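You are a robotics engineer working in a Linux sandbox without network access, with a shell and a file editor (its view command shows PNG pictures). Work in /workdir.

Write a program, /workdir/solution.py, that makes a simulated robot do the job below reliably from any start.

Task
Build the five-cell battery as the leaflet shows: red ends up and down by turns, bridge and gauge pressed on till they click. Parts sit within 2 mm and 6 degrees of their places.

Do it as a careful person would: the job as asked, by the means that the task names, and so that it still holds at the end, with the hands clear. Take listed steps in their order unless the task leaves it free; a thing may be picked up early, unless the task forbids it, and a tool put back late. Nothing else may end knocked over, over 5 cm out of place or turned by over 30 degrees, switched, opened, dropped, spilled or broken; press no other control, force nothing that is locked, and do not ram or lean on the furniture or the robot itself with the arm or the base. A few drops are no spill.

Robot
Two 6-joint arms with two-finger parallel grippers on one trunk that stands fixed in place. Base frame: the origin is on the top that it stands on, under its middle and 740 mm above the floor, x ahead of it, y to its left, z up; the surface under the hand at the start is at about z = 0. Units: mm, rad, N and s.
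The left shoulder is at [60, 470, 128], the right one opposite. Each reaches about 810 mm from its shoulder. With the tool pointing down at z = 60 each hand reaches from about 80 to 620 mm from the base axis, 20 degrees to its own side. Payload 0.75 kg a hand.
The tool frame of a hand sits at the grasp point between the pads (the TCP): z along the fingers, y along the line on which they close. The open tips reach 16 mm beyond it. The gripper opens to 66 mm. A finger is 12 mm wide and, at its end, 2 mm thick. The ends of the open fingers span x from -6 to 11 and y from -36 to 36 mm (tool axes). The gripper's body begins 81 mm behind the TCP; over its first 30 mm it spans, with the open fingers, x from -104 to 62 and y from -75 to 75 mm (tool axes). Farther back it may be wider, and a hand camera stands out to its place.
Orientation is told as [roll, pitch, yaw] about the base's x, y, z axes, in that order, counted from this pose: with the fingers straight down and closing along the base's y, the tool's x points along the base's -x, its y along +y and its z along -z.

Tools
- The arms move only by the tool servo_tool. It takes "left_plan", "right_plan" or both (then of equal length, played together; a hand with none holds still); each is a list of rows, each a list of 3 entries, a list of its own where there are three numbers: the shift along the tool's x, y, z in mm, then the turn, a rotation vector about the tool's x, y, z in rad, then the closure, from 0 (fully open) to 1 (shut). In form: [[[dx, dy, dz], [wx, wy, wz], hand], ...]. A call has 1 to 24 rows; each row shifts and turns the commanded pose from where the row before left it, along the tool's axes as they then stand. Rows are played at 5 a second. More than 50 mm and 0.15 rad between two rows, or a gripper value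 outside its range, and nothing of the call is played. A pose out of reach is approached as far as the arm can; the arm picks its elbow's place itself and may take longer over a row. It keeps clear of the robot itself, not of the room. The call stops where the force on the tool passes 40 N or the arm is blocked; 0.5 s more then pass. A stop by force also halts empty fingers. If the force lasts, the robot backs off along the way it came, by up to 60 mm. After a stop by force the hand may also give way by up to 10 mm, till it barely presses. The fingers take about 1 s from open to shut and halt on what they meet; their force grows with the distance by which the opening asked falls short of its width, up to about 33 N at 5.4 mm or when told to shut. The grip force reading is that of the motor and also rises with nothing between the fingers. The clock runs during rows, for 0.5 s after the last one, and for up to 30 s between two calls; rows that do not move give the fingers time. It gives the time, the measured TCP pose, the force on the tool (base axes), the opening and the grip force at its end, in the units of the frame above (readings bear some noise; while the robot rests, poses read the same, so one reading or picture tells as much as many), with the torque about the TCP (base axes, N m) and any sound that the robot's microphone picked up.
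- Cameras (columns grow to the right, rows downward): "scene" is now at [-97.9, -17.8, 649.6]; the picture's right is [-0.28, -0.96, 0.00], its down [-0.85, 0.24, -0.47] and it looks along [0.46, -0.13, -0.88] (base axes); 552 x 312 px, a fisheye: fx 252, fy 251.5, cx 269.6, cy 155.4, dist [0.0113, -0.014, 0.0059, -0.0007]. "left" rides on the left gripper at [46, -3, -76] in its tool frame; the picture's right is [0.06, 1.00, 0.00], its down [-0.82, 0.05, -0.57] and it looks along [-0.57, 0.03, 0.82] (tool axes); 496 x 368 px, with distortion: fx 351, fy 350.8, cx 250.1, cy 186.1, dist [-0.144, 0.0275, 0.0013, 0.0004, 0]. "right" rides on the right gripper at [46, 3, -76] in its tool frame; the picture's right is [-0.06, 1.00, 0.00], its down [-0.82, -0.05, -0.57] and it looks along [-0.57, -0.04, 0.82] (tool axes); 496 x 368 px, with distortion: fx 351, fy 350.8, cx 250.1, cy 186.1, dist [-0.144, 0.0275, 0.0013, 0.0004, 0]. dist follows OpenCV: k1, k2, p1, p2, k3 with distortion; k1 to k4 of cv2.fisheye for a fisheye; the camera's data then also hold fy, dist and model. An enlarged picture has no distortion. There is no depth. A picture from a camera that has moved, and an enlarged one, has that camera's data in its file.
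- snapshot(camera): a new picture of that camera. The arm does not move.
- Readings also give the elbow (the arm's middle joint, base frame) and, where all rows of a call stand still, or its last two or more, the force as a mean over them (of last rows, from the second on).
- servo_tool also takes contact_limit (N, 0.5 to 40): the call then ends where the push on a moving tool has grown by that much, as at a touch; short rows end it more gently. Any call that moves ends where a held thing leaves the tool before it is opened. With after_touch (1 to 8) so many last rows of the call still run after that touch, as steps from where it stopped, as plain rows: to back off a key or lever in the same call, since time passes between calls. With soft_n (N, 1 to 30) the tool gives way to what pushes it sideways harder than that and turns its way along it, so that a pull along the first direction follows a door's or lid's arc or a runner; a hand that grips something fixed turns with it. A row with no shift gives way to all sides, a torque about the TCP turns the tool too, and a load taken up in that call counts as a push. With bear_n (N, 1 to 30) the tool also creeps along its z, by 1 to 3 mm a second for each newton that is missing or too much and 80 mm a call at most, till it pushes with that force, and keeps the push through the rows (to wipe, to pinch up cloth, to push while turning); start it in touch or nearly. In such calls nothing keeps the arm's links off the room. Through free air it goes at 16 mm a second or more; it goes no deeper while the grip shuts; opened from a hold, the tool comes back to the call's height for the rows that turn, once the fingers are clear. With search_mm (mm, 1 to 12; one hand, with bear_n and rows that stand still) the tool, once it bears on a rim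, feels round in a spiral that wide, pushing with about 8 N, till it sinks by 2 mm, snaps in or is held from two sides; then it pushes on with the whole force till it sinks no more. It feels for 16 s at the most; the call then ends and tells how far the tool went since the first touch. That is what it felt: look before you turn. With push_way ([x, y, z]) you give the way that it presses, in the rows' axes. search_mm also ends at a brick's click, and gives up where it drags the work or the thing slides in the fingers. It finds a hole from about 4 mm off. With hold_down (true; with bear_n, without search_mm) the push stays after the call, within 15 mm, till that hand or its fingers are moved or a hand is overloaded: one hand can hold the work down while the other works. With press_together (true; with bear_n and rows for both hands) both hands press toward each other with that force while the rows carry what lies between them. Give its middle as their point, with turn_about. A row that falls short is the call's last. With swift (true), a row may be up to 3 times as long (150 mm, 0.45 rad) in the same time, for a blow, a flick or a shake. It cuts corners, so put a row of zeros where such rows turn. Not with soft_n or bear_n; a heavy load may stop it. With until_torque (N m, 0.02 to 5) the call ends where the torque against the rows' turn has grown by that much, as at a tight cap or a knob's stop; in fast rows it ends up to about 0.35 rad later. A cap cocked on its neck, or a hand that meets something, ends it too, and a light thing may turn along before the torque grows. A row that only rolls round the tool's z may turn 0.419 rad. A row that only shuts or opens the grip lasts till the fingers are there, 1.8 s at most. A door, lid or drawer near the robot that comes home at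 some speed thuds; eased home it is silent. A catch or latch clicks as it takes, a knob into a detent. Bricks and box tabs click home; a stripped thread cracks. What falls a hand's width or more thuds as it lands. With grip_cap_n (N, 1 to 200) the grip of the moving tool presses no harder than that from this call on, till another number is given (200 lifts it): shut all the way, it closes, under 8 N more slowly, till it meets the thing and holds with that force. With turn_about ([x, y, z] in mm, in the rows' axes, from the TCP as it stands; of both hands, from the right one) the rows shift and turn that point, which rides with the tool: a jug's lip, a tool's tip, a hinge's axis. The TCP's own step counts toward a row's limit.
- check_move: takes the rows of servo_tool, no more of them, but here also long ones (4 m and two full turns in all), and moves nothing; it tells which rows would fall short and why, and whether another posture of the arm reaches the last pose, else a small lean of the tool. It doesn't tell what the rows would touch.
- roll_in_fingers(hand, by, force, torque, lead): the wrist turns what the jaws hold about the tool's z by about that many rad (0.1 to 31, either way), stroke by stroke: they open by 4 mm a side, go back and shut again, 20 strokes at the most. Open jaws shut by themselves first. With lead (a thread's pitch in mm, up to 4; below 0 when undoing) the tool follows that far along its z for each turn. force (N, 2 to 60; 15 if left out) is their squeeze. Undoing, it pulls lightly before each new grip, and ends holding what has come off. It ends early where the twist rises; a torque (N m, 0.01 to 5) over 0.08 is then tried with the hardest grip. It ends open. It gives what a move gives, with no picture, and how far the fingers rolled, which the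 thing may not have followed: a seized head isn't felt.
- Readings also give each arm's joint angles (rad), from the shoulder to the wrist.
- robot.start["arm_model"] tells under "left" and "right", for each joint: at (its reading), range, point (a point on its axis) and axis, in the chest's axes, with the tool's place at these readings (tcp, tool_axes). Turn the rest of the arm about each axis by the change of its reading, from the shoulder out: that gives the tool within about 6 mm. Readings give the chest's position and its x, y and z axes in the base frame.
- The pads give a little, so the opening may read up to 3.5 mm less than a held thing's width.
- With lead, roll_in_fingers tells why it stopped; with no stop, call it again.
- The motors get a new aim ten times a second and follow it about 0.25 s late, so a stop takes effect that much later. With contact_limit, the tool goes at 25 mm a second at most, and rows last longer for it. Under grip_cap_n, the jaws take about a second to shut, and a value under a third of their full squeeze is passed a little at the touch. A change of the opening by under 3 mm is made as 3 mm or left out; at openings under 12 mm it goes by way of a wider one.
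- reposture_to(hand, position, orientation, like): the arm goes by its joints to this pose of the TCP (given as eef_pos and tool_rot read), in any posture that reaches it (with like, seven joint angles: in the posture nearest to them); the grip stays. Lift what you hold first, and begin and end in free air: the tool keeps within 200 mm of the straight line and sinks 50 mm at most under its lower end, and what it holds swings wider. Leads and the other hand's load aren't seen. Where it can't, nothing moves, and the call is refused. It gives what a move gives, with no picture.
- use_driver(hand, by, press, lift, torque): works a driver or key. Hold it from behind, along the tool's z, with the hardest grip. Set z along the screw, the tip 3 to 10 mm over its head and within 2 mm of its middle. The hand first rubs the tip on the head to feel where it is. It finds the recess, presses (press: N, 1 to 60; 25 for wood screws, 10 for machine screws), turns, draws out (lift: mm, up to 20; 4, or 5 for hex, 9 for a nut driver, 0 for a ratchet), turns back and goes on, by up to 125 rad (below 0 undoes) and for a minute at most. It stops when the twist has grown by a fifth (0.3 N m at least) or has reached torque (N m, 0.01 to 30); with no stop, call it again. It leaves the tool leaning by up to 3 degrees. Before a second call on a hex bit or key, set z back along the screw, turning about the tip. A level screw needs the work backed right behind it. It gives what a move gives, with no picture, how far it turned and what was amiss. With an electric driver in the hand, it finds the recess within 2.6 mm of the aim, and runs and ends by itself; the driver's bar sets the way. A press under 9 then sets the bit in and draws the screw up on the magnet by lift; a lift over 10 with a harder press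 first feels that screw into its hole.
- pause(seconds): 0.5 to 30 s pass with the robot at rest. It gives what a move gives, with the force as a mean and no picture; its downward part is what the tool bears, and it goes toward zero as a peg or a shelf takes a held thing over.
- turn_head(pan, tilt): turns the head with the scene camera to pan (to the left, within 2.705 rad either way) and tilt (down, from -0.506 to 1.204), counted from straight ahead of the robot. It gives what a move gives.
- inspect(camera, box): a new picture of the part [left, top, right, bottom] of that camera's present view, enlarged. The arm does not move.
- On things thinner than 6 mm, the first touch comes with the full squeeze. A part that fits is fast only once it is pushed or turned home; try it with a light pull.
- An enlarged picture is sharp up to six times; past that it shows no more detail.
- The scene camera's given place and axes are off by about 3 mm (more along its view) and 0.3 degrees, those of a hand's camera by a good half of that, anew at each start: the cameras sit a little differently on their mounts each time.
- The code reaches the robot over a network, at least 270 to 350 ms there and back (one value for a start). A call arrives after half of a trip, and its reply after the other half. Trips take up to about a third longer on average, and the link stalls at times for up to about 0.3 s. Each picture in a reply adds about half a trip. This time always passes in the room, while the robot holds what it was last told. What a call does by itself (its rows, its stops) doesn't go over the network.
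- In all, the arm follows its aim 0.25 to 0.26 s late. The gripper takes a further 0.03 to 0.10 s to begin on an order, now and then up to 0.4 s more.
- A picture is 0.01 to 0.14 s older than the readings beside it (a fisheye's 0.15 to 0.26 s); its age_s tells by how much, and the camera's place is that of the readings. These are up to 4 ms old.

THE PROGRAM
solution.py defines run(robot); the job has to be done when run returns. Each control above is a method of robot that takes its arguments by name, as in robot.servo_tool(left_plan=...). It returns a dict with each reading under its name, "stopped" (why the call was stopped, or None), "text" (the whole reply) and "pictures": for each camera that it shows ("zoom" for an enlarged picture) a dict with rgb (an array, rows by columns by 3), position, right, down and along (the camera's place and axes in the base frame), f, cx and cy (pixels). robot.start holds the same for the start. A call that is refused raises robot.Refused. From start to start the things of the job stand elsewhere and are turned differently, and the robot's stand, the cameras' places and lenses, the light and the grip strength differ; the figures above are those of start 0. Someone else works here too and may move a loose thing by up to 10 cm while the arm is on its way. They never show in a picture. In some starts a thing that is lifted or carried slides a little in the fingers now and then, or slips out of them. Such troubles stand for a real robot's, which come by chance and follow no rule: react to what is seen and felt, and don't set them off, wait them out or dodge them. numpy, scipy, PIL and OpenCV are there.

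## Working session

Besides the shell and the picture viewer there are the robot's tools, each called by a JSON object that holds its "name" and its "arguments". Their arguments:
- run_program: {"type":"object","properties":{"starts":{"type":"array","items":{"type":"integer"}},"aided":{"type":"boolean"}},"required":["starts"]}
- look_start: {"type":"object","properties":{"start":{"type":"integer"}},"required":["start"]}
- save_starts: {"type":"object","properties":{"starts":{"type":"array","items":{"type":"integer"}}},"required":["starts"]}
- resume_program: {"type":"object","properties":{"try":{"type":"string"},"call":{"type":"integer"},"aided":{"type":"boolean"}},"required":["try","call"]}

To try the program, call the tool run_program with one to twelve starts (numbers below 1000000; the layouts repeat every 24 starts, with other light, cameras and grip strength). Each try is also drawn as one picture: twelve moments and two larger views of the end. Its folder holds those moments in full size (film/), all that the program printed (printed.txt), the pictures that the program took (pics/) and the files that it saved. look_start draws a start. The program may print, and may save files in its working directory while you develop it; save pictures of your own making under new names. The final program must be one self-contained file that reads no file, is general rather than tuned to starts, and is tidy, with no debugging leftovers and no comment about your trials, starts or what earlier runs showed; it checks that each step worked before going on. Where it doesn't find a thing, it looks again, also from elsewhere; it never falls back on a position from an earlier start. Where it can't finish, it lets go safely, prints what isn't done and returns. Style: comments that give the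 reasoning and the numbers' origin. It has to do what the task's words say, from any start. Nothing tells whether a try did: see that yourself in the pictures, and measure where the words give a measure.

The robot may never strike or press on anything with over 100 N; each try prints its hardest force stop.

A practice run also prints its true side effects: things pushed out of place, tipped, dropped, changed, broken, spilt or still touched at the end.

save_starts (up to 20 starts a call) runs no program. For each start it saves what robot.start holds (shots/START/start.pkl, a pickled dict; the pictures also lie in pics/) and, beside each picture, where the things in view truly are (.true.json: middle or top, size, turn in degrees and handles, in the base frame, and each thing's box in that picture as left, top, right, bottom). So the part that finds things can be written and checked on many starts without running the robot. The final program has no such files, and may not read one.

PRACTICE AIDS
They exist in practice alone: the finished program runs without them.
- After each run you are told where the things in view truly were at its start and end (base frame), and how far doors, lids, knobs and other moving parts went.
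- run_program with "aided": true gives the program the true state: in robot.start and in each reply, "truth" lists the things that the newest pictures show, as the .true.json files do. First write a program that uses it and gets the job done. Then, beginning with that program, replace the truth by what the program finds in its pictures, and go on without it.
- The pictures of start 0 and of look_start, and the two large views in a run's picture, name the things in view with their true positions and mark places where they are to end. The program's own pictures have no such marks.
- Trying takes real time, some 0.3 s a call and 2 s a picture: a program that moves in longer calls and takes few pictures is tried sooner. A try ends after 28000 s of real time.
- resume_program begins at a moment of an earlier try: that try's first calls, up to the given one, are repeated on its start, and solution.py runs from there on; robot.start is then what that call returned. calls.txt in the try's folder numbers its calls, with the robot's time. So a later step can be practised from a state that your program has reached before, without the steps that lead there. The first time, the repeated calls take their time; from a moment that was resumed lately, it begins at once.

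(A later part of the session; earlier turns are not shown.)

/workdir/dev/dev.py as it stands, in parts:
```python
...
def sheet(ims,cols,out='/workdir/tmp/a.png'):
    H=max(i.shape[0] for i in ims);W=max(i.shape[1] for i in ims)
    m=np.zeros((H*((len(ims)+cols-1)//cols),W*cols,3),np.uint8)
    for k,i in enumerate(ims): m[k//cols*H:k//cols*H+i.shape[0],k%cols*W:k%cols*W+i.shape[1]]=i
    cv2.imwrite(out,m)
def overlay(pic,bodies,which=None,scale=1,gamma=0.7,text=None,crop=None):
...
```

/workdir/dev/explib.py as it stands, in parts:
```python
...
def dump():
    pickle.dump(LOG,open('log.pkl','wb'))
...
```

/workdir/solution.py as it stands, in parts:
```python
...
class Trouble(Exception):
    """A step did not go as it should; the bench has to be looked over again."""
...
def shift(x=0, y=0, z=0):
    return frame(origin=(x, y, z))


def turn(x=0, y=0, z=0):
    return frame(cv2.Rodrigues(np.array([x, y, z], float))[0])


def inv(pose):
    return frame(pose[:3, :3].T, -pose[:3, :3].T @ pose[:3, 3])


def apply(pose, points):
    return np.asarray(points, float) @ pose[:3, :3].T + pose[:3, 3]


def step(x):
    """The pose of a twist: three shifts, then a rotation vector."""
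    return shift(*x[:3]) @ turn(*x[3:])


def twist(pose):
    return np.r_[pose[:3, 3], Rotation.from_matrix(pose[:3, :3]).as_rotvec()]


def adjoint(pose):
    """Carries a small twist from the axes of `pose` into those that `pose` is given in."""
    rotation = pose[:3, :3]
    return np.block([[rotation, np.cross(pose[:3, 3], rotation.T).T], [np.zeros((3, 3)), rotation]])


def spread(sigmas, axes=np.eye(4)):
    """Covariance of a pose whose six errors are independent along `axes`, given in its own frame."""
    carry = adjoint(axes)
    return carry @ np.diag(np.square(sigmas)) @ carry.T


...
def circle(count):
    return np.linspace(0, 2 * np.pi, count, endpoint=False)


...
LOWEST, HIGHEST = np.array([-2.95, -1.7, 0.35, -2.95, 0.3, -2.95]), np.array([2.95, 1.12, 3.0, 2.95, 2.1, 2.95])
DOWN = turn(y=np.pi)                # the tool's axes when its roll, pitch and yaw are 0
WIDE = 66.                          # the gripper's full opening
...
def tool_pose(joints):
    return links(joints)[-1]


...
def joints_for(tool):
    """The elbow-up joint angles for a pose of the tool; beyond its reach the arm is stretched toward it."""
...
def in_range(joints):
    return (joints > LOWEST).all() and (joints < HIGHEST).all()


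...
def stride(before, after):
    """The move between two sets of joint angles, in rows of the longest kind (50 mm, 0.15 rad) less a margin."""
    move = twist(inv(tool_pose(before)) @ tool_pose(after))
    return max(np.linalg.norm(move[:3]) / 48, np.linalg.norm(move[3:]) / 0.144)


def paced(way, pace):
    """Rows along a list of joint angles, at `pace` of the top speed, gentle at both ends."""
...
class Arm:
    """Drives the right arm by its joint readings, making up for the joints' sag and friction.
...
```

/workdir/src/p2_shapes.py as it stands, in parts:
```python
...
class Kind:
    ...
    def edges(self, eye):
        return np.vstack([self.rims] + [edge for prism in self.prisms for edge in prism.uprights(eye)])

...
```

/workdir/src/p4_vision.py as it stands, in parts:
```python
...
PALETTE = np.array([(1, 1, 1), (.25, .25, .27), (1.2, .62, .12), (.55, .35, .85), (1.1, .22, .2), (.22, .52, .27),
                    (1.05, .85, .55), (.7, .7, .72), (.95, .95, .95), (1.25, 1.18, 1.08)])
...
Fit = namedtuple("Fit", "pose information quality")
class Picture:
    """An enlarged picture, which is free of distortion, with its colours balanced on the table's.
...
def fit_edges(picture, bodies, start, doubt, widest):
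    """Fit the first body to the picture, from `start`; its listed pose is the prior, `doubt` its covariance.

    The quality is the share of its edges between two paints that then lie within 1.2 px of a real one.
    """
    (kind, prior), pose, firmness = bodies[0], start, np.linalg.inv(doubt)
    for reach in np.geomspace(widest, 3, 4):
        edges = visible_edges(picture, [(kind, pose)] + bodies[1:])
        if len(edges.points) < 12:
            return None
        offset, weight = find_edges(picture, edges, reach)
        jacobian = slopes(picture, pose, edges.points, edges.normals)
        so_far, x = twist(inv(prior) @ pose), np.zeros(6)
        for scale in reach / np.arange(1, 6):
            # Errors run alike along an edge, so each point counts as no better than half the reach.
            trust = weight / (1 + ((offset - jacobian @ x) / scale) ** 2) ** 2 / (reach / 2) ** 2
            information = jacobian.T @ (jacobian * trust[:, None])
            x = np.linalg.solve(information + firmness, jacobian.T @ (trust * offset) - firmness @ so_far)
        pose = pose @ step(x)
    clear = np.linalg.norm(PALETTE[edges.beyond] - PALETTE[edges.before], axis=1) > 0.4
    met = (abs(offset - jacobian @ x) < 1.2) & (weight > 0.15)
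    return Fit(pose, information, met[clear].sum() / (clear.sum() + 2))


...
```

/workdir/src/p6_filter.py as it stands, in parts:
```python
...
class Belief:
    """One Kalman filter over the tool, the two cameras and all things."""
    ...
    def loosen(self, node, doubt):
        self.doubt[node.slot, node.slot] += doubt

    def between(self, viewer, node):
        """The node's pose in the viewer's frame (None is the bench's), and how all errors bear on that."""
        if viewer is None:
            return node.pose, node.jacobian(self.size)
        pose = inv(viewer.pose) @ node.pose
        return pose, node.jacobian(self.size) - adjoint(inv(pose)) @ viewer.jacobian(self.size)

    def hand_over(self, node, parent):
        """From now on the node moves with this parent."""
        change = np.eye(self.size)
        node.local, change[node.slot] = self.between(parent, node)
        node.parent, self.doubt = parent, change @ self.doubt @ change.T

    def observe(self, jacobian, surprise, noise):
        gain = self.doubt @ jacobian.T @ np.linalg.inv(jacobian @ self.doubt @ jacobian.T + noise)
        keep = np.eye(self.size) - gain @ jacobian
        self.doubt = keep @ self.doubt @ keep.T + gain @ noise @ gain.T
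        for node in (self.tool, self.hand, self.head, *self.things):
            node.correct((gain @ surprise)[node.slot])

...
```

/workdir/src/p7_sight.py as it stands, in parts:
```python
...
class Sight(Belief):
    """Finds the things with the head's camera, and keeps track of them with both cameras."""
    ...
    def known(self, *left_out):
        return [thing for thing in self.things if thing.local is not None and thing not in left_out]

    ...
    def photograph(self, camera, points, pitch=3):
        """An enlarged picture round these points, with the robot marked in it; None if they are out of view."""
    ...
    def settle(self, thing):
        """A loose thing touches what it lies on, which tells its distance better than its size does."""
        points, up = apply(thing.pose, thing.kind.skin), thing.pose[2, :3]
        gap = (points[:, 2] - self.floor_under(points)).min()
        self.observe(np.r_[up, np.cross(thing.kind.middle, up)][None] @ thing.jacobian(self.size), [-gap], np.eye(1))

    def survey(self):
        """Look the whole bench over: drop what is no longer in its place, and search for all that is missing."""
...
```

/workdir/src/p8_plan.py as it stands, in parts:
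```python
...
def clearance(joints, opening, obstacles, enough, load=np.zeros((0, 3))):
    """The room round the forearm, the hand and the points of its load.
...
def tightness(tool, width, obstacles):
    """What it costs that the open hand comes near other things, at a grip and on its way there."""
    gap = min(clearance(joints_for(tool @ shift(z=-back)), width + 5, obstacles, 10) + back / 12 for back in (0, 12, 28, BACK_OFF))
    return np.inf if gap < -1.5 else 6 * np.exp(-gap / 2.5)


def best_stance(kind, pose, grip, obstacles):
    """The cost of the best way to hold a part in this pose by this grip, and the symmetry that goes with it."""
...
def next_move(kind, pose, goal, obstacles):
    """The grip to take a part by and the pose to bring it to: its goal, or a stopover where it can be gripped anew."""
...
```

```bash
cd /workdir; cat > src/p9_job.py <<'E'
# ---------------------------------------------------------------- the job

Step = namedtuple("Step", "name kind seat depth")       # the part's pose in the holder, and how deep it goes in
STEPS = [Step("the card", CARD, shift(0, -28, 25), 18.6),
         *[Step(f"a cell, red end up, in socket {k + 1}", CELL, shift(*SOCKETS[k], 38.6), 20) for k in (0, 2, 4)],
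         *[Step(f"a cell, red end down, in socket {k + 1}", CELL, shift(*SOCKETS[k], 38.6) @ OVERTURNED, 20) for k in (1, 3)],
         Step("the spacer", SPACER, shift(z=52.3), 28.7),
         Step("the bridge", BRIDGE, shift(z=78), 6),
         Step("the gauge", GAUGE, shift(z=93.7), 5.2)]
SAFE = 25                           # the room that is kept on long moves


def lifted(pose, height):
    return shift(z=height) @ pose


class Job:
    def __init__(self, robot):
        self.robot, self.arm = robot, Arm(robot)
        if robot.start["left_eef_pos"][1] < 300:        # the left hand would be in the way, and in the view
            robot.reposture_to(hand="left", position=[330, 430, 260], orientation=[0, 0, 0], like=[0, 0, 0, 1.6, 0, 1.6, 0])
        self.sight = Sight(robot, self.arm)
        self.tool, self.holder = self.sight.tool, self.sight.holder
        self.held = self.grip = None
        self.built = []

    # ------------------------------------------------------------ moving

    def obstacles(self, *left_out):
        return ([(thing.kind, thing.pose) for thing in self.sight.known(self.held, *left_out)]
                + [(kind, np.eye(4)) for kind in FIXTURES])

    def straight(self, tool, pace=0.2, **options):
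        """Move the true tool along a line to this pose."""
        start = self.tool.pose
        move = twist(inv(start) @ tool)
        way = [joints_for(start @ step(share * move)) - self.tool.offsets for share in np.linspace(0, 1, 8)]
        self.arm.follow(paced(way, pace), **options)

    def travel(self, tool, opening=None):
        """Swing over to this pose by the joints, in an arch as low as the things in between allow."""
        start, goal = self.tool.joints, joints_for(tool)
        load = apply(self.held.local, self.held.kind.skin) if self.held else np.zeros((0, 3))
        obstacles, widest = self.obstacles(), max(self.arm.opening, opening or 0)
        shares = np.linspace(0, 1, 12 + int(3 * stride(start, goal)))
        arches = []
        for height, drawn_in in product((0, 0.1, 0.2, 0.35, 0.5), (0, 0.3)):
            way = start + np.outer(shares ** 2 * (3 - 2 * shares), goal - start)
            way += np.outer(np.sin(np.pi * shares), (0, -height - drawn_in, drawn_in, 0, 0, 0))
            way = np.clip(way, np.min([LOWEST, start, goal], 0), np.max([HIGHEST, start, goal], 0))
            gaps = np.array([clearance(joints, widest, obstacles, SAFE, load) for joints in way])
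            gone = np.cumsum([0] + [48 * stride(a, b) for a, b in zip(way, way[1:])])
            wanted = np.minimum(SAFE, np.minimum(gaps[0] + gone / 6, gaps[-1] + (gone[-1] - gone) / 6))
            arches.append(((gaps - wanted).min(), gaps.min(), way))
            if arches[-1][0] > -2:
                break
        _, gap, way = max(arches, key=first)
        if gap < -2:
            raise Trouble("there is no free way for the hand")
        self.arm.follow(paced(way - self.tool.offsets, 0.75), opening)

    def home_in(self, tool, point=(0, 0, 0), within=0.5, tries=3):
        """Correct the tool till this point of it is where it should be. The joints stick, so that may take a few tries."""
        for _ in range(tries):
            if np.linalg.norm(apply(self.tool.pose, point) - apply(tool, point)) < within:
                break
            self.straight(tool)

    # ------------------------------------------------------------ looking

    def look(self, things, head=False):
        """Measure these things with the hand's camera, and the head's if asked; gives those that were seen in place."""
        seen = set()
        for camera in [self.sight.hand] + [self.sight.head] * head:
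            picture = self.sight.photograph(camera, np.vstack([apply(thing.pose, thing.kind.skin) for thing in things]))
            seen |= {thing for thing in things if picture and self.sight.measure(picture, camera, thing)}
        return seen

    def viewpoint(self, point, distance, roll):
        """A pose that has the hand's camera looking at a point, with plenty of room and the wrist rolled about so."""
        obstacles, poses = self.obstacles(), []
        for yaw, pitch in product(circle(16), (0, 0.3)):
            pose = shift(*point) @ turn(z=yaw) @ turn(y=pitch) @ DOWN @ shift(z=-distance) @ turn(y=0) @ shift(x=0.5 * distance - 46, z=76)
            joints = joints_for(pose)
            if in_range(joints):
                poses.append((abs(joints[5] - roll) - clearance(joints, WIDE, obstacles, 45) / 10, pose))
        return min(poses, key=first)[1]

    def calibrate(self):
        """Look at the holder from three sides, which shows the errors of the joints and of the cameras."""
        for roll in (0, -1.3, 1.3):
            self.travel(self.viewpoint(apply(self.holder.pose, (0, 0, 20)), 215, roll))
            if not self.look([self.holder]):
                self.lose(self.holder)

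    def lose(self, thing):
        thing.local = None
        raise Trouble(f"the {thing.kind.name} is not where it was")

    # ------------------------------------------------------------ handling

    def pick(self, part, grip):
        sight = self.sight

        def tool_at(back):
            return part.pose @ grip.pose @ shift(z=-back)

        def opening():
            """As much room between the fingers and the part as they have on their far sides."""
            joints, obstacles = joints_for(tool_at(0)), self.obstacles(part)
            return grip.width + 2 * max((8, 6, 4, 2.5), key=lambda gap: min(gap, clearance(joints, grip.width + 2 * gap, obstacles, 10)))

        self.travel(tool_at(BACK_OFF), max(opening(), 14))
        if not self.look([part]):
            self.lose(part)
        if not np.isfinite(tightness(tool_at(0), grip.width, self.obstacles(part))):
            raise Trouble(f"the {part.kind.name} has to be gripped in another way")
        self.straight(tool_at(18), opening=opening())
        self.look([part])
        self.home_in(tool_at(18), within=1.2, tries=2)
        self.straight(tool_at(0))
        self.home_in(tool_at(0), within=1.5, tries=1)
        self.arm.grip(0)
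        if not -4 < self.arm.opening - grip.width < 2:
            raise Trouble(f"the fingers missed the {part.kind.name}")
        self.held, self.grip = part, grip
        sight.hand_over(part, self.tool)
        # The pads centre the part and turn it square to them.
        sight.loosen(part, spread([1, 3, 1, 0.06, 0.03, 0.1], grip.pose @ shift(z=12)))
        local, jacobian = sight.between(self.tool, part)
        square = [1, 3, 5]
        sight.observe((adjoint(inv(grip.pose)) @ jacobian)[square], -twist(local @ grip.pose)[square], np.diag([0.4, 0.02, 0.02]) ** 2)
        self.straight(lifted(self.tool.pose, 35), 0.3)

    def slipped(self, amount):
        """Allow for the part's having slid between the pads by about so many mm."""
        self.sight.loosen(self.held, spread(amount * np.array([1, 0.1, 1, 0.003, 0.04, 0.003]), inv(self.held.local) @ shift(z=12)))

    def release(self, parent):
        part, self.held = self.held, None
        self.arm.grip(max(self.grip.width + 7, 13))
        self.sight.hand_over(part, parent)
        self.sight.loosen(part, spread([1.5] * 3 + [0.03] * 3))
        self.straight(self.tool.pose @ shift(z=-BACK_OFF), 0.3)

    def stance(self, goal):
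        """Of the poses that come to this goal by the held part's symmetry, the one that is easiest to reach."""
        kind = self.held.kind
        cost, symmetry = best_stance(kind, goal, Grip(inv(self.held.local), self.grip.width), self.obstacles())
        if not np.isfinite(cost):
            raise Trouble(f"the {kind.name} cannot be brought there as it is held")
        return symmetry

    def put_down(self, goal):
        part = self.held
        goal = goal @ self.stance(goal)
        self.travel(lifted(goal, 35) @ inv(part.local))
        self.slipped(2)
        if not self.look([part], head=True):
            raise Trouble(f"the {part.kind.name} does not show in the fingers")
        self.straight(lifted(goal, 6) @ inv(part.local))
        self.straight(lifted(goal, -2) @ inv(part.local), 0.08, free=False)
        self.release(None)
        self.sight.settle(part)
        if not self.look([part]):
            self.lose(part)

    def insert(self, step_):
        part, holder = self.held, self.holder
        seat = step_.seat @ self.stance(holder.pose @ step_.seat)

        def tool_at(height):
            return lifted(holder.pose @ seat, height) @ inv(part.local)

        def height():
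            return part.pose[2, 3] - (holder.pose @ seat)[2, 3]

        self.travel(tool_at(step_.depth + 28))
        self.slipped(2)
        self.look([holder, part], head=True)
        self.straight(tool_at(step_.depth + 7))
        self.slipped(0.3)
        self.look([holder, part], head=True)
        nose = apply(part.local @ inv(seat), seat[:3, 3] * (1, 1, 0) + (0, 0, apply(seat, part.kind.corners)[:, 2].min()))
        self.home_in(tool_at(step_.depth + 2.5), nose)
        self.straight(tool_at(-4), 0.1, free=False)
        self.note("height", height())
        self.release(holder)
        self.look([holder, part], head=True)
        self.note("seat error", twist(inv(seat) @ part.local))
        self.built.append(part)

    def note(self, *what):
        pass

    def choose(self, step_):
        parts = [part for part in self.sight.known(*self.built) if part.kind is step_.kind]
        return max(parts, key=lambda part: part.pose[2, 2] * step_.seat[2, 2])

    def carry_out(self, step_):
        part = self.choose(step_)
        while part not in self.built:
            goal = self.holder.pose @ step_.seat
            grip, target, _ = next_move(part.kind, part.pose, goal, self.obstacles(part))
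            self.pick(part, grip)
            self.insert(step_) if target is goal else self.put_down(target)

    def build(self):
        self.sight.survey()
        self.calibrate()
        for step_ in STEPS:
            self.carry_out(step_)


def run(robot):
    Job(robot).build()
E
cat > dev/layer.py <<'E'


# ================= development layer =================
import pickle, time, traceback, os
np.set_printoptions(precision=2, suppress=True, linewidth=200)
LOG = open("log.txt", "w"); SHOTS = []; T0 = time.time(); NOW = [0., 0, ""]
def log(*a):
    print(f"{NOW[0]:.0f}s c{NOW[1]}", *[f"{x:.2f}" if isinstance(x, float) else x for x in a], file=LOG, flush=True)
class Proxy:
    def __init__(s, robot): s.r = robot; s.start = robot.start
    def __getattr__(s, name):
        def call(**k):
            r = getattr(s.r, name)(**k); NOW[1] += 1; NOW[0] = r.get("time") or NOW[0]
            extra = [l for l in r["text"].split("\n") if not l.startswith(("time", "left_", "right_", "chest", "head", "right joints", "taken", "left joints"))]
            if extra: log("TEXT", name, extra)
            return r
        return call
_rated = rated_fit; LAST = []
def rated_fit(picture, bodies, start, doubt, widest):
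    m, fit = _rated(picture, bodies, start, doubt, widest); LAST.append((m, fit)); return m, fit
_measure = Sight.measure
def measure(self, picture, camera, thing, *a, **k):
    del LAST[:]
    bodies = self.bodies(camera, [thing] + self.known(thing)); prior, J = self.between(camera, thing); S = J @ self.doubt @ J.T
    v = _measure(self, picture, camera, thing, *a, **k)
    m, fit = max(LAST, key=first) if LAST else (0, None)
    cam = "hand" if camera is self.hand else "head"
    d = twist(inv(prior) @ fit.pose) if fit else np.zeros(6)
    log(f"  #{len(SHOTS)} {cam} {thing.kind.name} {v} m{m:.2f} q{fit.quality if fit else 0:.2f} moved", d[:3].round(1), np.degrees(d[3:]).round(1), "sig", np.sqrt(np.diag(S))[:3].round(1))
    SHOTS.append(dict(call=NOW[1], cam=cam, bodies=[(KINDS.index(k), p) for k, p in bodies], fit=fit.pose if fit else None, S=S, v=v, m=m,
                      png=cv2.imencode(".png", picture.rgb)[1], f=picture.f, centre=picture.centre, hidden=picture.hidden, pitch=picture.pitch, white=self.white[camera], phase=NOW[2], pose=camera.pose, tool=self.tool.pose, opening=self.arm.opening))
    return v
Sight.measure = measure
def traced(cls, name, show=None):
    f = getattr(cls, name)
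    def g(self, *a, **k):
        NOW[2] = name
        log(name, *[x.kind.name if isinstance(x, Node) else x.name if isinstance(x, Step) else "" for x in a])
        return f(self, *a, **k)
    setattr(cls, name, g)
for name in TRACED: traced(Job, name)
_follow = Arm.follow
def follow(self, rows, *a, **k):
    try: _follow(self, rows, *a, **k)
    finally:
        e = tool_pose(self.joints)[:3, 3] - tool_pose(rows[-1])[:3, 3]
        log(f"    follow n{len(rows)} at", tool_pose(self.joints)[:3, 3].round(), "err", e.round(1), "dq", ((self.joints - rows[-1]) * 1e3).round().astype(int), "F", self.reply["right_wrist_force"], "w", self.opening)
Arm.follow = follow
Job.note = lambda self, *a: log("NOTE", *a)
def save_state(job, tag):
    s = job.sight; nodes = [s.hand, s.head, *s.things]; index = lambda n: None if n is None else n.slot.start // 6
    pickle.dump(dict(call=NOW[1], nodes=[(index(n.parent), n.local) for n in nodes], offsets=s.tool.offsets, doubt=s.doubt, white=[s.white.get(s.hand), s.white.get(s.head)], mount=s.mount,
                     lens=[s.lens[s.hand], s.lens[s.head]], arm={k: v for k, v in vars(job.arm).items() if k != "robot"}, built=[index(p) for p in job.built]), open(f"state_{tag}.pkl", "wb"))
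    log("STATE", tag, "after call", NOW[1])
def load_state(robot, path):
    d = pickle.load(open(path, "rb")); job = Job.__new__(Job); job.robot = robot; NOW[1] = d["call"]
    job.arm = Arm.__new__(Arm); vars(job.arm).update(d["arm"]); job.arm.robot = robot
    s = job.sight = Sight.__new__(Sight); Belief.__init__(s, job.arm, KINDS); s.robot, s.arm = robot, job.arm
    s.holder, s.bridge, s.spacer, s.card, s.gauge, *s.cells = s.things[3:]
    every = [s.tool, s.hand, s.head, *s.things]
    for n, (p, local) in zip(every[1:], d["nodes"]): n.parent, n.local = (None if p is None else every[p]), local
    s.tool.offsets, s.doubt, s.mount, s.last_joints = d["offsets"], d["doubt"], d["mount"], job.arm.joints
    s.white = {s.hand: d["white"][0], s.head: d["white"][1]}; s.lens = {s.hand: d["lens"][0], s.head: d["lens"][1]}
    job.tool, job.holder, job.held, job.grip, job.built = s.tool, s.holder, None, None, [every[i] for i in d["built"]]
    return job
_carry = Job.carry_out
def carry_out(self, step_):
    k = [i for i, s in enumerate(STEPS) if s is step_][0]
    save_state(self, k)
    if k == STOP_AT: raise SystemExit
    log("offsets deg", np.degrees(self.tool.offsets), "mount", twist(inv(self.sight.mount) @ self.sight.hand.local)[:3])
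    return _carry(self, step_)
Job.carry_out = carry_out
_run = run
def run(robot):
    robot = Proxy(robot)
    try:
        if RESUME: EXPERIMENT(load_state(robot, RESUME))
        else: _run(robot)
    except SystemExit: pass
    except Exception: log(traceback.format_exc()); print(traceback.format_exc()[-300:])
    log("END real", time.time() - T0)
    pickle.dump(SHOTS, open("shots.pkl", "wb"))
E
cat > mk.sh <<'E'
#!/bin/bash
# mk.sh [stop_at] [resume state] [experiment file]
cd /workdir
{ cat src/p*.py; echo; echo "STOP_AT=${1:-99}; RESUME='${2}'; TRACED=[n for n in ('calibrate','pick','put_down','insert','release','carry_out','press','recover','check','seat') if hasattr(Job,n)]"
  if [ -n "$3" ]; then cat $3; else printf 'def EXPERIMENT(job):\n    for s in STEPS[len(job.built):]: job.carry_out(s)\n'; fi
  cat dev/layer.py; } > solution.py
python -c "import ast;ast.parse(open('/workdir/solution.py').read())"
E
chmod +x mk.sh; cat > dev/shots.py <<'E'
from dev import *
def shot_picture(s):
    d=dict(f=s['f'],cx=s['centre'][0],cy=s['centre'][1],rgb=cv2.imdecode(s['png'],1),right=[1,0,0],down=[0,1,0],along=[0,0,1],position=[0,0,0])
    p=Picture(d,s['white'],s['pitch']); p.hidden=s['hidden']; return p
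def shot_bodies(s,fit=True):
    b=[(KINDS[k],p) for k,p in s['bodies']]
    if fit and s['fit'] is not None: b[0]=(b[0][0],s['fit'])
    return b
def shots_of(run): return pickle.load(open(glob.glob(f'/workdir/runs/{run}*/shots.pkl')[0],'rb'))
if __name__=='__main__':
    S=shots_of(sys.argv[1]); ims=[]; idx=[]
    for a in sys.argv[2:]:
        if '-' in a: lo,hi=a.split('-'); idx+=range(int(lo),min(int(hi)+1,len(S)))
        else: idx.append(int(a))
    for i in idx:
        s=S[i]; b=shot_bodies(s); im=overlay(shot_picture(s),b,[0],text=f"{i} {s['phase']} {b[0][0].name} {s['v']} m{s['m']:.2f}")
        if im.shape[0]>400: im=cv2.resize(im,(400,400),interpolation=cv2.INTER_AREA)
        ims.append(im)
    sheet(ims,3)
E
./mk.sh 2
```

```text
(no output)
```

{"name": "run_program", "arguments": {"starts": [9]}}

```text
start 9: the program ran to its end; ended at 106 s after 68 calls; force stops 0; side effects: none; picture: runs/012_start9/film.png
truly, at the start (base frame, mm): cell holder middle [282.0, -190.0, 39.0], turned -91.0 degrees; green protection card middle [223.0, -351.0, 25.0], turned -88.0 degrees; purple lithium cell middle [258.0, 10.0, 39.0], turned -92.0 degrees; purple lithium cell middle [259.0, 60.0, 39.0], turned -92.0 degrees; purple lithium cell middle [313.0, -17.0, 39.0], turned -92.0 degrees; purple lithium cell middle [315.0, 33.0, 39.0], turned -92.0 degrees; purple lithium cell middle [256.0, -40.0, 39.0], turned -92.0 degrees; orange cell spacer middle [287.0, -389.0, 11.0], turned -88.0 degrees; orange contact bridge middle [350.0, -386.0, 18.0], turned -88.0 degrees; charge gauge module middle [225.0, -508.0, 9.0], turned -167.0 degrees; blue workshop t-shirt middle [328.0, 307.0, 44.0], its own corners (two of the hem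, then the upper outer ends) [[422.0, 316.0, 4.0], [318.0, 288.0, 2.0], [409.0, 436.0, 12.0], [397.0, 248.0, 1.0]], the middle of its top edge [218.0, 340.0, 4.0], 12% lying open; lamp test box middle [485.0, 735.0, 48.0], turned -90.0 degrees; yellow test lead middle [305.0, 739.0, 3.0]; pack parts board middle [292.0, -388.0, 10.0], turned -88.0 degrees; battery leaflet middle [545.0, -284.0, 133.0], turned -101.0 degrees; blue test lead middle [230.0, 739.0, 3.0]
truly, at the end (base frame, mm): cell holder middle [283.0, -190.0, 39.0], turned -91.0 degrees; green protection card middle [260.0, -189.0, 25.0], turned -91.0 degrees; purple lithium cell middle [258.0, 10.0, 39.0], turned -92.0 degrees; purple lithium cell middle [259.0, 60.0, 39.0], turned -92.0 degrees; purple lithium cell middle [313.0, -17.0, 39.0], turned -92.0 degrees; purple lithium cell middle [314.0, 33.0, 39.0], turned -92.0 degrees; purple lithium cell middle [292.0, -142.0, 39.0], turned -62.0 degrees; orange cell spacer middle [285.0, -388.0, 11.0], turned -87.0 degrees; orange contact bridge middle [348.0, -386.0, 18.0], turned -87.0 degrees; charge gauge module middle [225.0, -508.0, 9.0], turned -167.0 degrees; cell rack board middle [286.0, 9.0, 11.0], turned -92.0 degrees; blue workshop t-shirt middle [328.0, 307.0, 44.0], its own corners (two of the hem, then the upper outer ends) [[422.0, 316.0, 4.0], [318.0, 288.0, 2.0], [409.0, 436.0, 12.0], [397.0, 248.0, 1.0]], the middle of its top edge [218.0, 340.0, 4.0], 12% lying open; pack parts board middle [289.0, -388.0, 10.0], turned -87.0 degrees; battery leaflet middle [545.0, -284.0, 133.0], turned -101.0 degrees; lamp test box middle [485.0, 735.0, 48.0], turned -90.0 degrees; yellow test lead middle [305.0, 739.0, 3.0]
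```

```bash
cd /workdir; cat runs/012_start9/log.txt | cut -c1-170; cd dev; python shots.py 012 13-24
```

```text
1s c3 TEXT inspect ['1.58 times; it has an f, cx and cy of its own']
1s c4 TEXT inspect ['2.19 times; it has an f, cx and cy of its own']
1s c5 TEXT inspect ['1.94 times; it has an f, cx and cy of its own']
1s c5   #0 head leaflet True m0.91 q0.89 moved [-0.1 -0.5 -1. ] [-2.2 -0.4 -0. ] sig [25.3 10.9 18.9]
1s c6 TEXT inspect ['4.08 times; it has an f, cx and cy of its own']
1s c6   #1 head parts board True m0.90 q0.89 moved [-0.6 -1.1  2. ] [-0.3 -0.3 -0.1] sig [20.6 20.6  2.6]
1s c7 TEXT inspect ['4.37 times; it has an f, cx and cy of its own']
1s c8 TEXT inspect ['4.55 times; it has an f, cx and cy of its own']
1s c8   #2 head rack True m0.81 q0.76 moved [ 0.7 -1.8  3.3] [-0.1  0.1  0. ] sig [20.4 20.4  2.1]
1s c9 TEXT inspect ['5.22 times; it has an f, cx and cy of its own']
1s c9   #3 head holder True m0.99 q0.99 moved [-0.3 -0.6  1.1] [0. 0. 0.] sig [20.4 20.3  1.5]
1s c10 TEXT inspect ['5.61 times; it has an f, cx and cy of its own']
1s c10   #4 head bridge True m0.99 q0.99 moved [-0.1 -0.1  0.2] [0. 0. 0.] sig [20.4 20.4  4.2]
1s c11 TEXT inspect ['5.62 times; it has an f, cx and cy of its own']
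1s c11   #5 head spacer True m0.97 q0.94 moved [-0.8 -0.9  1.5] [-0.2  0.2  0.1] sig [20.3 20.4  4.2]
1s c12 TEXT inspect ['5.67 times; it has an f, cx and cy of its own']
1s c12   #6 head card True m0.84 q0.89 moved [-0.6 -0.4  1.2] [ 0.6 -0.1 -0. ] sig [20.3 20.3  4.2]
1s c13 TEXT inspect ['5.16 times; it has an f, cx and cy of its own']
1s c13   #7 head gauge True m0.95 q0.97 moved [ 0.7 -2.8  2.1] [0.  0.  0.1] sig [20.4  4.3 20.2]
1s c14 TEXT inspect ['5.08 times; it has an f, cx and cy of its own']
1s c14   #8 head cell True m0.87 q0.88 moved [-0.4  0.3 -0.8] [ 0.1  0.1 -0. ] sig [20.3 20.3  4.2]
1s c15 TEXT inspect ['4.92 times; it has an f, cx and cy of its own']
1s c15   #9 head cell True m0.87 q0.88 moved [-0.2  0.2 -0.6] [ 0.   0.1 -0. ] sig [20.3 20.2  4.2]
1s c16 TEXT inspect ['5.47 times; it has an f, cx and cy of its own']
1s c16   #10 head cell True m0.93 q0.87 moved [-0.5 -0.2  1. ] [ 0.1 -0.1 -0. ] sig [20.3 20.2  4.1]
1s c17 TEXT inspect ['5.23 times; it has an f, cx and cy of its own']
1s c17   #11 head cell True m0.93 q0.88 moved [-0.1 -0.5  0.9] [-0.  -0.1 -0. ] sig [20.3 20.2  4.1]
1s c18 TEXT inspect ['5.35 times; it has an f, cx and cy of its own']
1s c18   #12 head cell True m0.91 q0.83 moved [-0.4 -0.7  1.2] [0.1 0.  0. ] sig [20.3 20.2  4.1]
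1s c18 calibrate
28s c19     follow n9 at [ 275. -209.  168.] err [-1.2  0.3 -3.4] dq [ 4  8  3 -2  0  7] F [0.7, 0.7, 1.7] w 66.00
28s c20 TEXT inspect ['1.25 times; it has an f, cx and cy of its own']
28s c20   #13 hand holder True m0.95 q0.99 moved [-2.7  4.8 -0.9] [ 0.6 -0.9  2.8] sig [14.1 13.8 11.1]
33s c21     follow n17 at [ 306. -204.  171.] err [ 0.9 -0.7 -0.8] dq [ 0  2  2 -7 -1  2] F [2.2, 4.3, 1.1] w 66.00
33s c22 TEXT inspect ['1.23 times; it has an f, cx and cy of its own']
33s c22   #14 hand holder True m0.88 q0.98 moved [ 2.5  1.9 -0. ] [ 0.2 -0.1 -0.1] sig [3.1 2.7 1.4]
41s c24     follow n27 at [ 236. -169.  159.] err [-0.9 -0.1  0.3] dq [ 0 -4  4  4 -3 -9] F [1.8, 1.4, -0.1] w 66.00
41s c25 TEXT inspect ['1.33 times; it has an f, cx and cy of its own']
41s c25   #15 hand holder True m0.85 q0.71 moved [ 0.4  0.5 -0.2] [ 0.2 -0.3  0.1] sig [2.6 2.4 1.8]
41s c25 STATE 0 after call 25
41s c25 offsets deg [-0.81 -0.91  0.94  1.8  -0.38  1.45] mount [-1.07  0.22  0.05]
41s c25 carry_out the card
41s c25 pick card 
47s c26     follow n20 at [ 232. -353.  100.] err [1.4 0.4 1.9] dq [-8 -8 -1  7 -4 -5] F [2.2, 2.3, 0.4] w 17.60
47s c27 TEXT inspect ['1.98 times; it has an f, cx and cy of its own']
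47s c27   #16 hand card True m0.76 q0.71 moved [-0.3 -1.8 -0.3] [ 0.1 -0.4 -0.5] sig [2.1 2.2 1.9]
50s c28     follow n5 at [ 228. -353.   69.] err [-0.1 -1.2 -1. ] dq [-4  7 -2  0  5 -7] F [1.1, -0.5, 1.8] w 17.60
50s c29 TEXT inspect ['1.58 times; it has an f, cx and cy of its own']
50s c29   #17 hand card True m0.70 q0.69 moved [-0.  -0.2 -0.3] [0.2 0.  0. ] sig [0.6 0.5 1.1]
52s c30     follow n3 at [ 227. -351.   52.] err [-0.1  0.6  0.1] dq [ 5  1 -1 -2  1  3] F [0.9, -0.4, 1.5] w 17.60
55s c32     follow n4 at [ 228. -352.   89.] err [0.5 0.1 2. ] dq [-1 -4 -5 -1  7  7] F [-0.3, 0.1, -2.0] w 0.40
55s c32 insert the card
58s c33     follow n6 at [ 264. -190.   94.] err [-0.5 -1.  -2.5] dq [ 2  3  6 -5 -5  1] F [-1.7, -3.2, -1.2] w 0.40
58s c34 TEXT inspect ['1.07 times; it has an f, cx and cy of its own']
58s c34   #18 hand holder True m0.98 q0.98 moved [-1.3  0.8  0.3] [0.  0.2 0.1] sig [1.4 1.6 1.5]
58s c34   #19 hand card False m0.49 q0.00 moved [ 0.6 -0.5  0.3] [-0.2 -0.7  0.1] sig [2.6 0.8 2.4]
58s c35 TEXT inspect ['5.81 times; it has an f, cx and cy of its own']
58s c35   #20 head holder True m0.90 q0.82 moved [-0.2 -0.1  0.5] [ 0.   0.1 -0.3] sig [0.4 0.6 1.1]
58s c35   #21 head card False m0.47 q0.00 moved [ 0.3  0.1 -1. ] [ 0.3 -0.6  0.1] sig [2.6 1.  2.6]
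61s c36     follow n3 at [ 265. -188.   76.] err [0.4 0.4 0.2] dq [ 1  4 -7 -2  7 -2] F [0.4, 1.2, 1.2] w 0.40
61s c37 TEXT inspect ['0.96 times; it has an f, cx and cy of its own']
61s c37   #22 hand holder True m0.97 q0.98 moved [0.1 0.1 0.1] [-0.1  0.   0. ] sig [0.4 0.3 0.6]
61s c37   #23 hand card False m0.49 q0.00 moved [ 0.5 -0.7  0.5] [-0.4 -0.5  0.4] sig [2.6 0.8 2.4]
61s c38 TEXT inspect ['5.81 times; it has an f, cx and cy of its own']
61s c38   #24 head holder True m0.90 q0.80 moved [-0.2 -0.4  0.7] [-0.   0.1 -0.2] sig [0.3 0.6 1. ]
61s c38   #25 head card False m0.48 q0.00 moved [ 0.3  0.1 -1.5] [ 0.3 -0.6  0.2] sig [2.6 1.  2.6]
64s c39     follow n2 at [ 264. -188.   71.] err [-0.4  0.2 -0.5] dq [-2  0  2  7 -4 -5] F [1.5, 3.1, 0.0] w 0.40
65s c40     follow n2 at [ 265. -189.   72.] err [-0.1 -0.4  0.5] dq [ 1 -1  0 -3  3  2] F [-0.8, -0.9, 0.1] w 0.40
66s c41     follow n2 at [ 265. -188.   72.] err [0.4 0.5 0.4] dq [ 1 -1  0 -2 -3  2] F [-0.1, -0.5, 0.7] w 0.40
69s c42     follow n7 at [ 265. -189.   51.] err [ 0.7 -0.3  5.3] dq [  0 -11  -6  -5  14   5] F [-2.4, -4.5, 20.8] w 0.50
69s c42 NOTE height 1.22
69s c42 release holder
72s c44     follow n5 at [ 265. -188.   91.] err [-0.2 -0.2 -1. ] dq [ 1  4 -2 -1  4  8] F [0.0, -0.7, -1.9] w 13.50
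72s c45 TEXT inspect ['1.05 times; it has an f, cx and cy of its own']
72s c45   #26 hand holder True m0.90 q0.98 moved [-0.1  0.4 -0. ] [-0.   0.1  0. ] sig [0.4 0.3 0.5]
72s c45   #27 hand card False m0.43 q0.00 moved [-0.6 -0.8  0.9] [-0.3 -2.3 -0.4] sig [3.  1.7 2.9]
72s c46 TEXT inspect ['5.81 times; it has an f, cx and cy of its own']
72s c46   #28 head holder True m0.88 q0.77 moved [-0.7 -0.5  1.7] [ 0.1  0.2 -0.3] sig [0.3 0.6 0.9]
72s c46   #29 head card False m0.46 q0.00 moved [0.  0.5 2. ] [0.  0.3 0.1] sig [3.  1.8 3. ]
72s c46 NOTE seat error [-0.47 -0.11 -3.36  0.   -0.    0.  ]
72s c46 STATE 1 after call 46
72s c46 offsets deg [-0.46 -0.72  0.7   1.71 -0.24  2.1 ] mount [-0.76  0.05  0.04]
72s c46 carry_out a cell, red end up, in socket 1
72s c46 pick cell 
78s c47     follow n9 at [257. -39. 114.] err [-1.2  0.6  0.7] dq [ 4 -5  5 -3 -7  5] F [-1.9, -4.4, -0.8] w 34.50
78s c48 TEXT inspect ['2.34 times; it has an f, cx and cy of its own']
78s c48   #30 hand cell True m0.81 q0.65 moved [-0.4 -0.6  3.1] [-0.4  1.1 -0.1] sig [1.7 1.3 1.7]
80s c49     follow n4 at [260. -40.  88.] err [ 0.7 -0.6 -0.9] dq [ 0  4 -4 -4  6  2] F [0.1, 1.5, 1.8] w 34.50
80s c50 TEXT inspect ['2.08 times; it has an f, cx and cy of its own']
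80s c50   #31 hand cell True m0.81 q0.66 moved [-0.1 -0.2  0.4] [ 0.  -0.1  0. ] sig [0.4 0.5 0.7]
82s c51     follow n2 at [259. -40.  86.] err [-0.4 -0.9 -3.6] dq [-1  6  3  2 -1  0] F [1.5, 2.4, 0.1] w 34.50
84s c52     follow n2 at [259. -39.  88.] err [ 0.5  0.5 -1.8] dq [ 0  5 -2 -1 -2  1] F [0.0, 1.2, -1.2] w 34.50
85s c53     follow n3 at [259. -40.  72.] err [ 0.1 -0.7  0.7] dq [ 0 -4  4 -2 -2  1] F [1.7, 1.7, 2.3] w 34.50
89s c55     follow n4 at [259. -39. 102.] err [ 0.1  0.9 -4.7] dq [ 0 15 -9  2  5 -2] F [-0.5, 0.0, -3.1] w 17.00
89s c55 insert a cell, red end up, in socket 1
92s c56     follow n9 at [ 294. -142.  123.] err [ 0.3 -0.5  3.3] dq [ -3 -11   4   3  -4  -3] F [-2.2, -3.6, -0.6] w 17.00
92s c57 TEXT inspect ['1.62 times; it has an f, cx and cy of its own']
92s c57   #32 hand holder True m0.79 q0.98 moved [-0.1 -0.5 -1.1] [-0.1 -0.1  0. ] sig [1.2 1.1 1. ]
92s c57   #33 hand cell True m0.84 q0.69 moved [-0.2 -0.7 -0.3] [ 0.2 -0.9 -0.1] sig [0.9 2.9 2.3]
92s c58 TEXT inspect ['5.81 times; it has an f, cx and cy of its own']
92s c58   #34 head holder True m0.92 q0.85 moved [-0.4  0.5  0.3] [0.1 0.1 0.1] sig [0.3 0.5 0.9]
92s c58   #35 head cell True m0.93 q0.95 moved [-0.5  0.5  0.8] [ 0.1 -0.   0. ] sig [0.6 0.5 1.2]
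95s c59     follow n4 at [ 293. -141.   97.] err [-0.9 -0.1 -1. ] dq [ 1 -1  5  1 -4  3] F [0.3, -0.1, 1.0] w 17.00
95s c60 TEXT inspect ['1.55 times; it has an f, cx and cy of its own']
95s c60   #36 hand holder True m0.85 q0.90 moved [-0.2  0.  -0.2] [ 0.  -0.  -0.1] sig [0.4 0.3 0.5]
95s c60   #37 hand cell True m0.82 q0.65 moved [-0.  -0.3  0.3] [-0.3  0.   0. ] sig [0.2 0.5 0.6]
95s c61 TEXT inspect ['5.81 times; it has an f, cx and cy of its own']
95s c61   #38 head holder True m0.89 q0.80 moved [-0.3  0.5  0.1] [0.1 0.1 0.1] sig [0.3 0.5 0.8]
95s c61   #39 head cell True m0.93 q0.95 moved [-0.4  0.3  0.3] [0. 0. 0.] sig [0.5 0.4 0.9]
98s c62     follow n2 at [ 294. -140.   96.] err [0.1 1.  2.4] dq [ 1 -2 -5  0  4  3] F [1.3, 0.7, 0.9] w 17.00
99s c63     follow n2 at [ 294. -141.   93.] err [ 0.2  0.3 -0.3] dq [ 1  2 -2 -1  1 -6] F [-0.3, 0.8, 1.5] w 17.00
102s c64     follow n7 at [ 295. -141.   72.] err [0.6 0.5 4.6] dq [  0  -5 -10  -1  14   3] F [-1.9, -1.4, 17.3] w 16.90
102s c64 NOTE height 0.60
102s c64 release holder
105s c66     follow n5 at [ 294. -142.  111.] err [-0.5 -0.1 -1. ] dq [1 2 0 0 1 0] F [0.2, -0.7, -1.6] w 25.00
105s c67 TEXT inspect ['1.71 times; it has an f, cx and cy of its own']
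105s c67   #40 hand holder True m0.82 q0.93 moved [-0.3 -0.3 -0.2] [-0.1 -0.   0. ] sig [0.3 0.3 0.4]
105s c67   #41 hand cell True m0.90 q0.82 moved [ 0.1 -0.   2.7] [-3.1  0.4  0. ] sig [1.5 1.5 1.6]
105s c68 TEXT inspect ['5.81 times; it has an f, cx and cy of its own']
105s c68   #42 head holder True m0.91 q0.84 moved [-0.3  0.4  0.2] [0.  0.1 0.1] sig [0.2 0.5 0.8]
105s c68   #43 head cell True m0.81 q0.65 moved [-0.2  0.1  1.3] [ 0.7  0.  -0. ] sig [0.5 0.5 1.1]
105s c68 NOTE seat error [ 0.14 -0.5  -0.79 -0.05  0.01 -0.  ]
105s c68 STATE 2 after call 68
105s c68 END real 154.93
```

View /workdir/tmp/a.png

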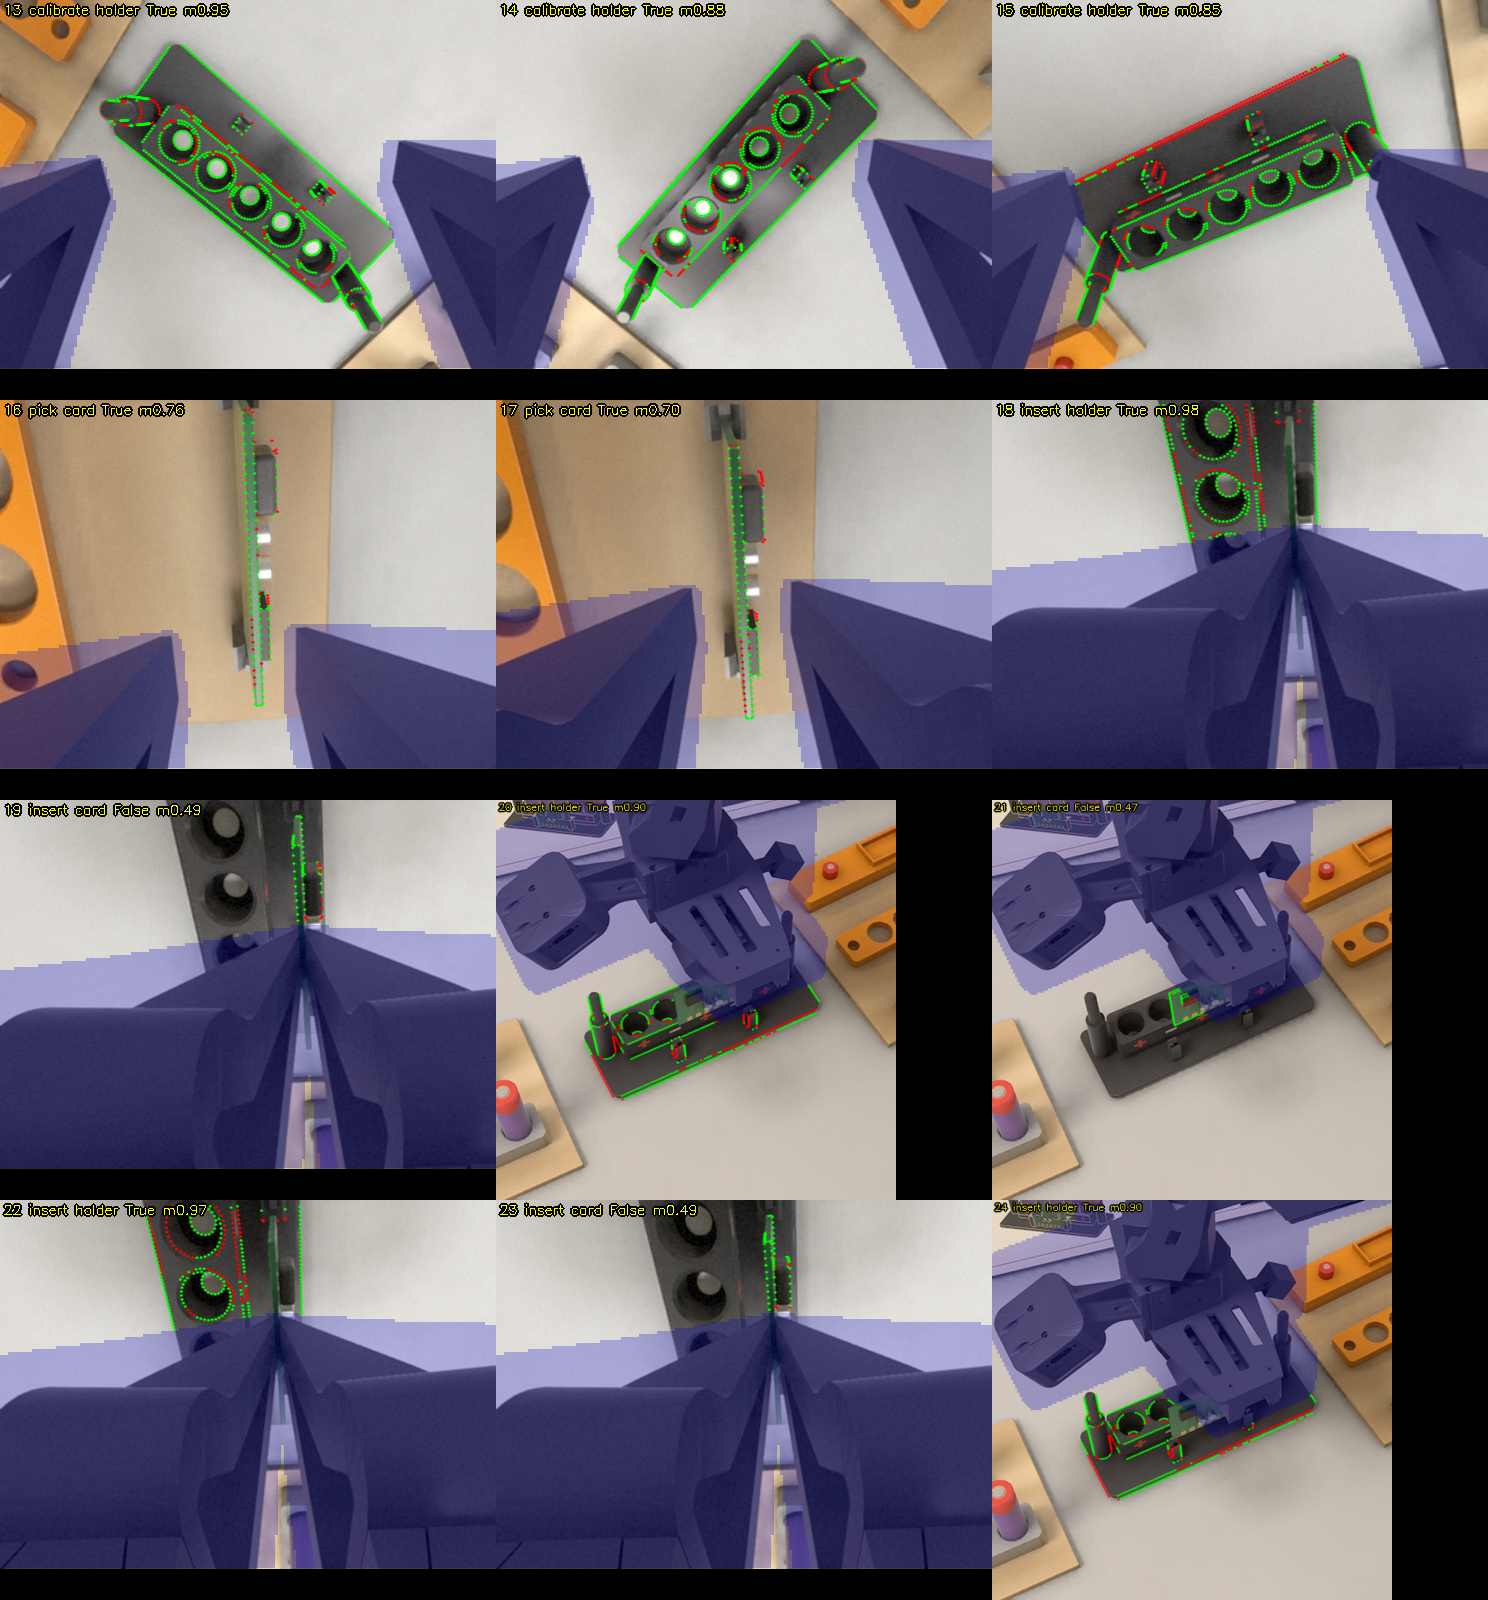

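```bash
cd /workdir; python - <<'E'
s=open('src/p4_vision.py').read()
s=s.replace('''    clear = np.linalg.norm(PALETTE[edges.beyond] - PALETTE[edges.before], axis=1) > 0.4
    met = (abs(offset - jacobian @ x) < 1.2) & (weight > 0.15)
    return Fit(pose, information, met[clear].sum() / (clear.sum() + 2))''','''    clear = np.clip(np.linalg.norm(PALETTE[edges.beyond] - PALETTE[edges.before], axis=1) / 0.4, 0.1, 1)
    met = (abs(offset - jacobian @ x) < max(1.2, 0.4 * picture.f / pose[2, 3])) & (weight > 0.1)
    return Fit(pose, information, clear[met].sum() / (clear.sum() + 2))''')
s=s.replace("The quality is the share of its edges between two paints that then lie within 1.2 px of a real one.","The quality is the share of its edges, by their contrast, that then lie within 1.2 px or 0.4 mm of a real one.")
open('src/p4_vision.py','w').write(s)
s=open('dev/layer.py').read()
s=s.replace('"left joints"))]','"left joints")) and "of its own" not in l]')
open('dev/layer.py','w').write(s)
E
./mk.sh 7 /workdir/runs/012_start9/state_2.pkl
```

```text
(no output)
```

{"name": "resume_program", "arguments": {"try": "012_start9", "call": 68}}

```text
start 9: the program ran to its end; ended at 276 s after 109 calls; force stops 0; side effects: none; picture: runs/013_start9/film.png
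truly, at the start (base frame, mm): cell holder middle [282.0, -190.0, 39.0], turned -91.0 degrees; green protection card middle [223.0, -351.0, 25.0], turned -88.0 degrees; purple lithium cell middle [258.0, 10.0, 39.0], turned -92.0 degrees; purple lithium cell middle [259.0, 60.0, 39.0], turned -92.0 degrees; purple lithium cell middle [313.0, -17.0, 39.0], turned -92.0 degrees; purple lithium cell middle [315.0, 33.0, 39.0], turned -92.0 degrees; purple lithium cell middle [256.0, -40.0, 39.0], turned -92.0 degrees; orange cell spacer middle [287.0, -389.0, 11.0], turned -88.0 degrees; orange contact bridge middle [350.0, -386.0, 18.0], turned -88.0 degrees; charge gauge module middle [225.0, -508.0, 9.0], turned -167.0 degrees; blue workshop t-shirt middle [328.0, 307.0, 44.0], its own corners (two of the hem, then the upper outer ends) [[422.0, 316.0, 4.0], [318.0, 288.0, 2.0], [409.0, 436.0, 12.0], [397.0, 248.0, 1.0]], the middle of its top edge [218.0, 340.0, 4.0], 12% lying open; lamp test box middle [485.0, 735.0, 48.0], turned -90.0 degrees; yellow test lead middle [305.0, 739.0, 3.0]; pack parts board middle [292.0, -388.0, 10.0], turned -88.0 degrees; battery leaflet middle [545.0, -284.0, 133.0], turned -101.0 degrees; blue test lead middle [230.0, 739.0, 3.0]
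truly, at the end (base frame, mm): cell holder middle [283.0, -189.0, 39.0], turned -91.0 degrees; green protection card middle [261.0, -189.0, 25.0], turned -91.0 degrees; purple lithium cell middle [291.0, -189.0, 39.0], turned -122.0 degrees; purple lithium cell middle [292.0, -165.0, 39.0], turned -79.0 degrees; purple lithium cell middle [291.0, -237.0, 39.0], turned -62.0 degrees; purple lithium cell middle [291.0, -213.0, 39.0], turned -59.0 degrees; purple lithium cell middle [292.0, -141.0, 39.0], turned -61.0 degrees; orange cell spacer middle [292.0, -189.0, 53.0], turned -91.0 degrees; orange contact bridge middle [348.0, -386.0, 18.0], turned -87.0 degrees; charge gauge module middle [225.0, -508.0, 9.0], turned -167.0 degrees; cell rack board middle [285.0, 8.0, 11.0], turned -92.0 degrees; pack parts board middle [289.0, -388.0, 10.0], turned -87.0 degrees; blue workshop t-shirt middle [328.0, 307.0, 44.0], its own corners (two of the hem, then the upper outer ends) [[422.0, 316.0, 4.0], [318.0, 288.0, 2.0], [409.0, 436.0, 12.0], [397.0, 248.0, 1.0]], the middle of its top edge [218.0, 340.0, 4.0], 12% lying open; battery leaflet middle [545.0, -284.0, 133.0], turned -101.0 degrees; lamp test box middle [485.0, 735.0, 48.0], turned -90.0 degrees; yellow test lead middle [305.0, 739.0, 3.0]
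```

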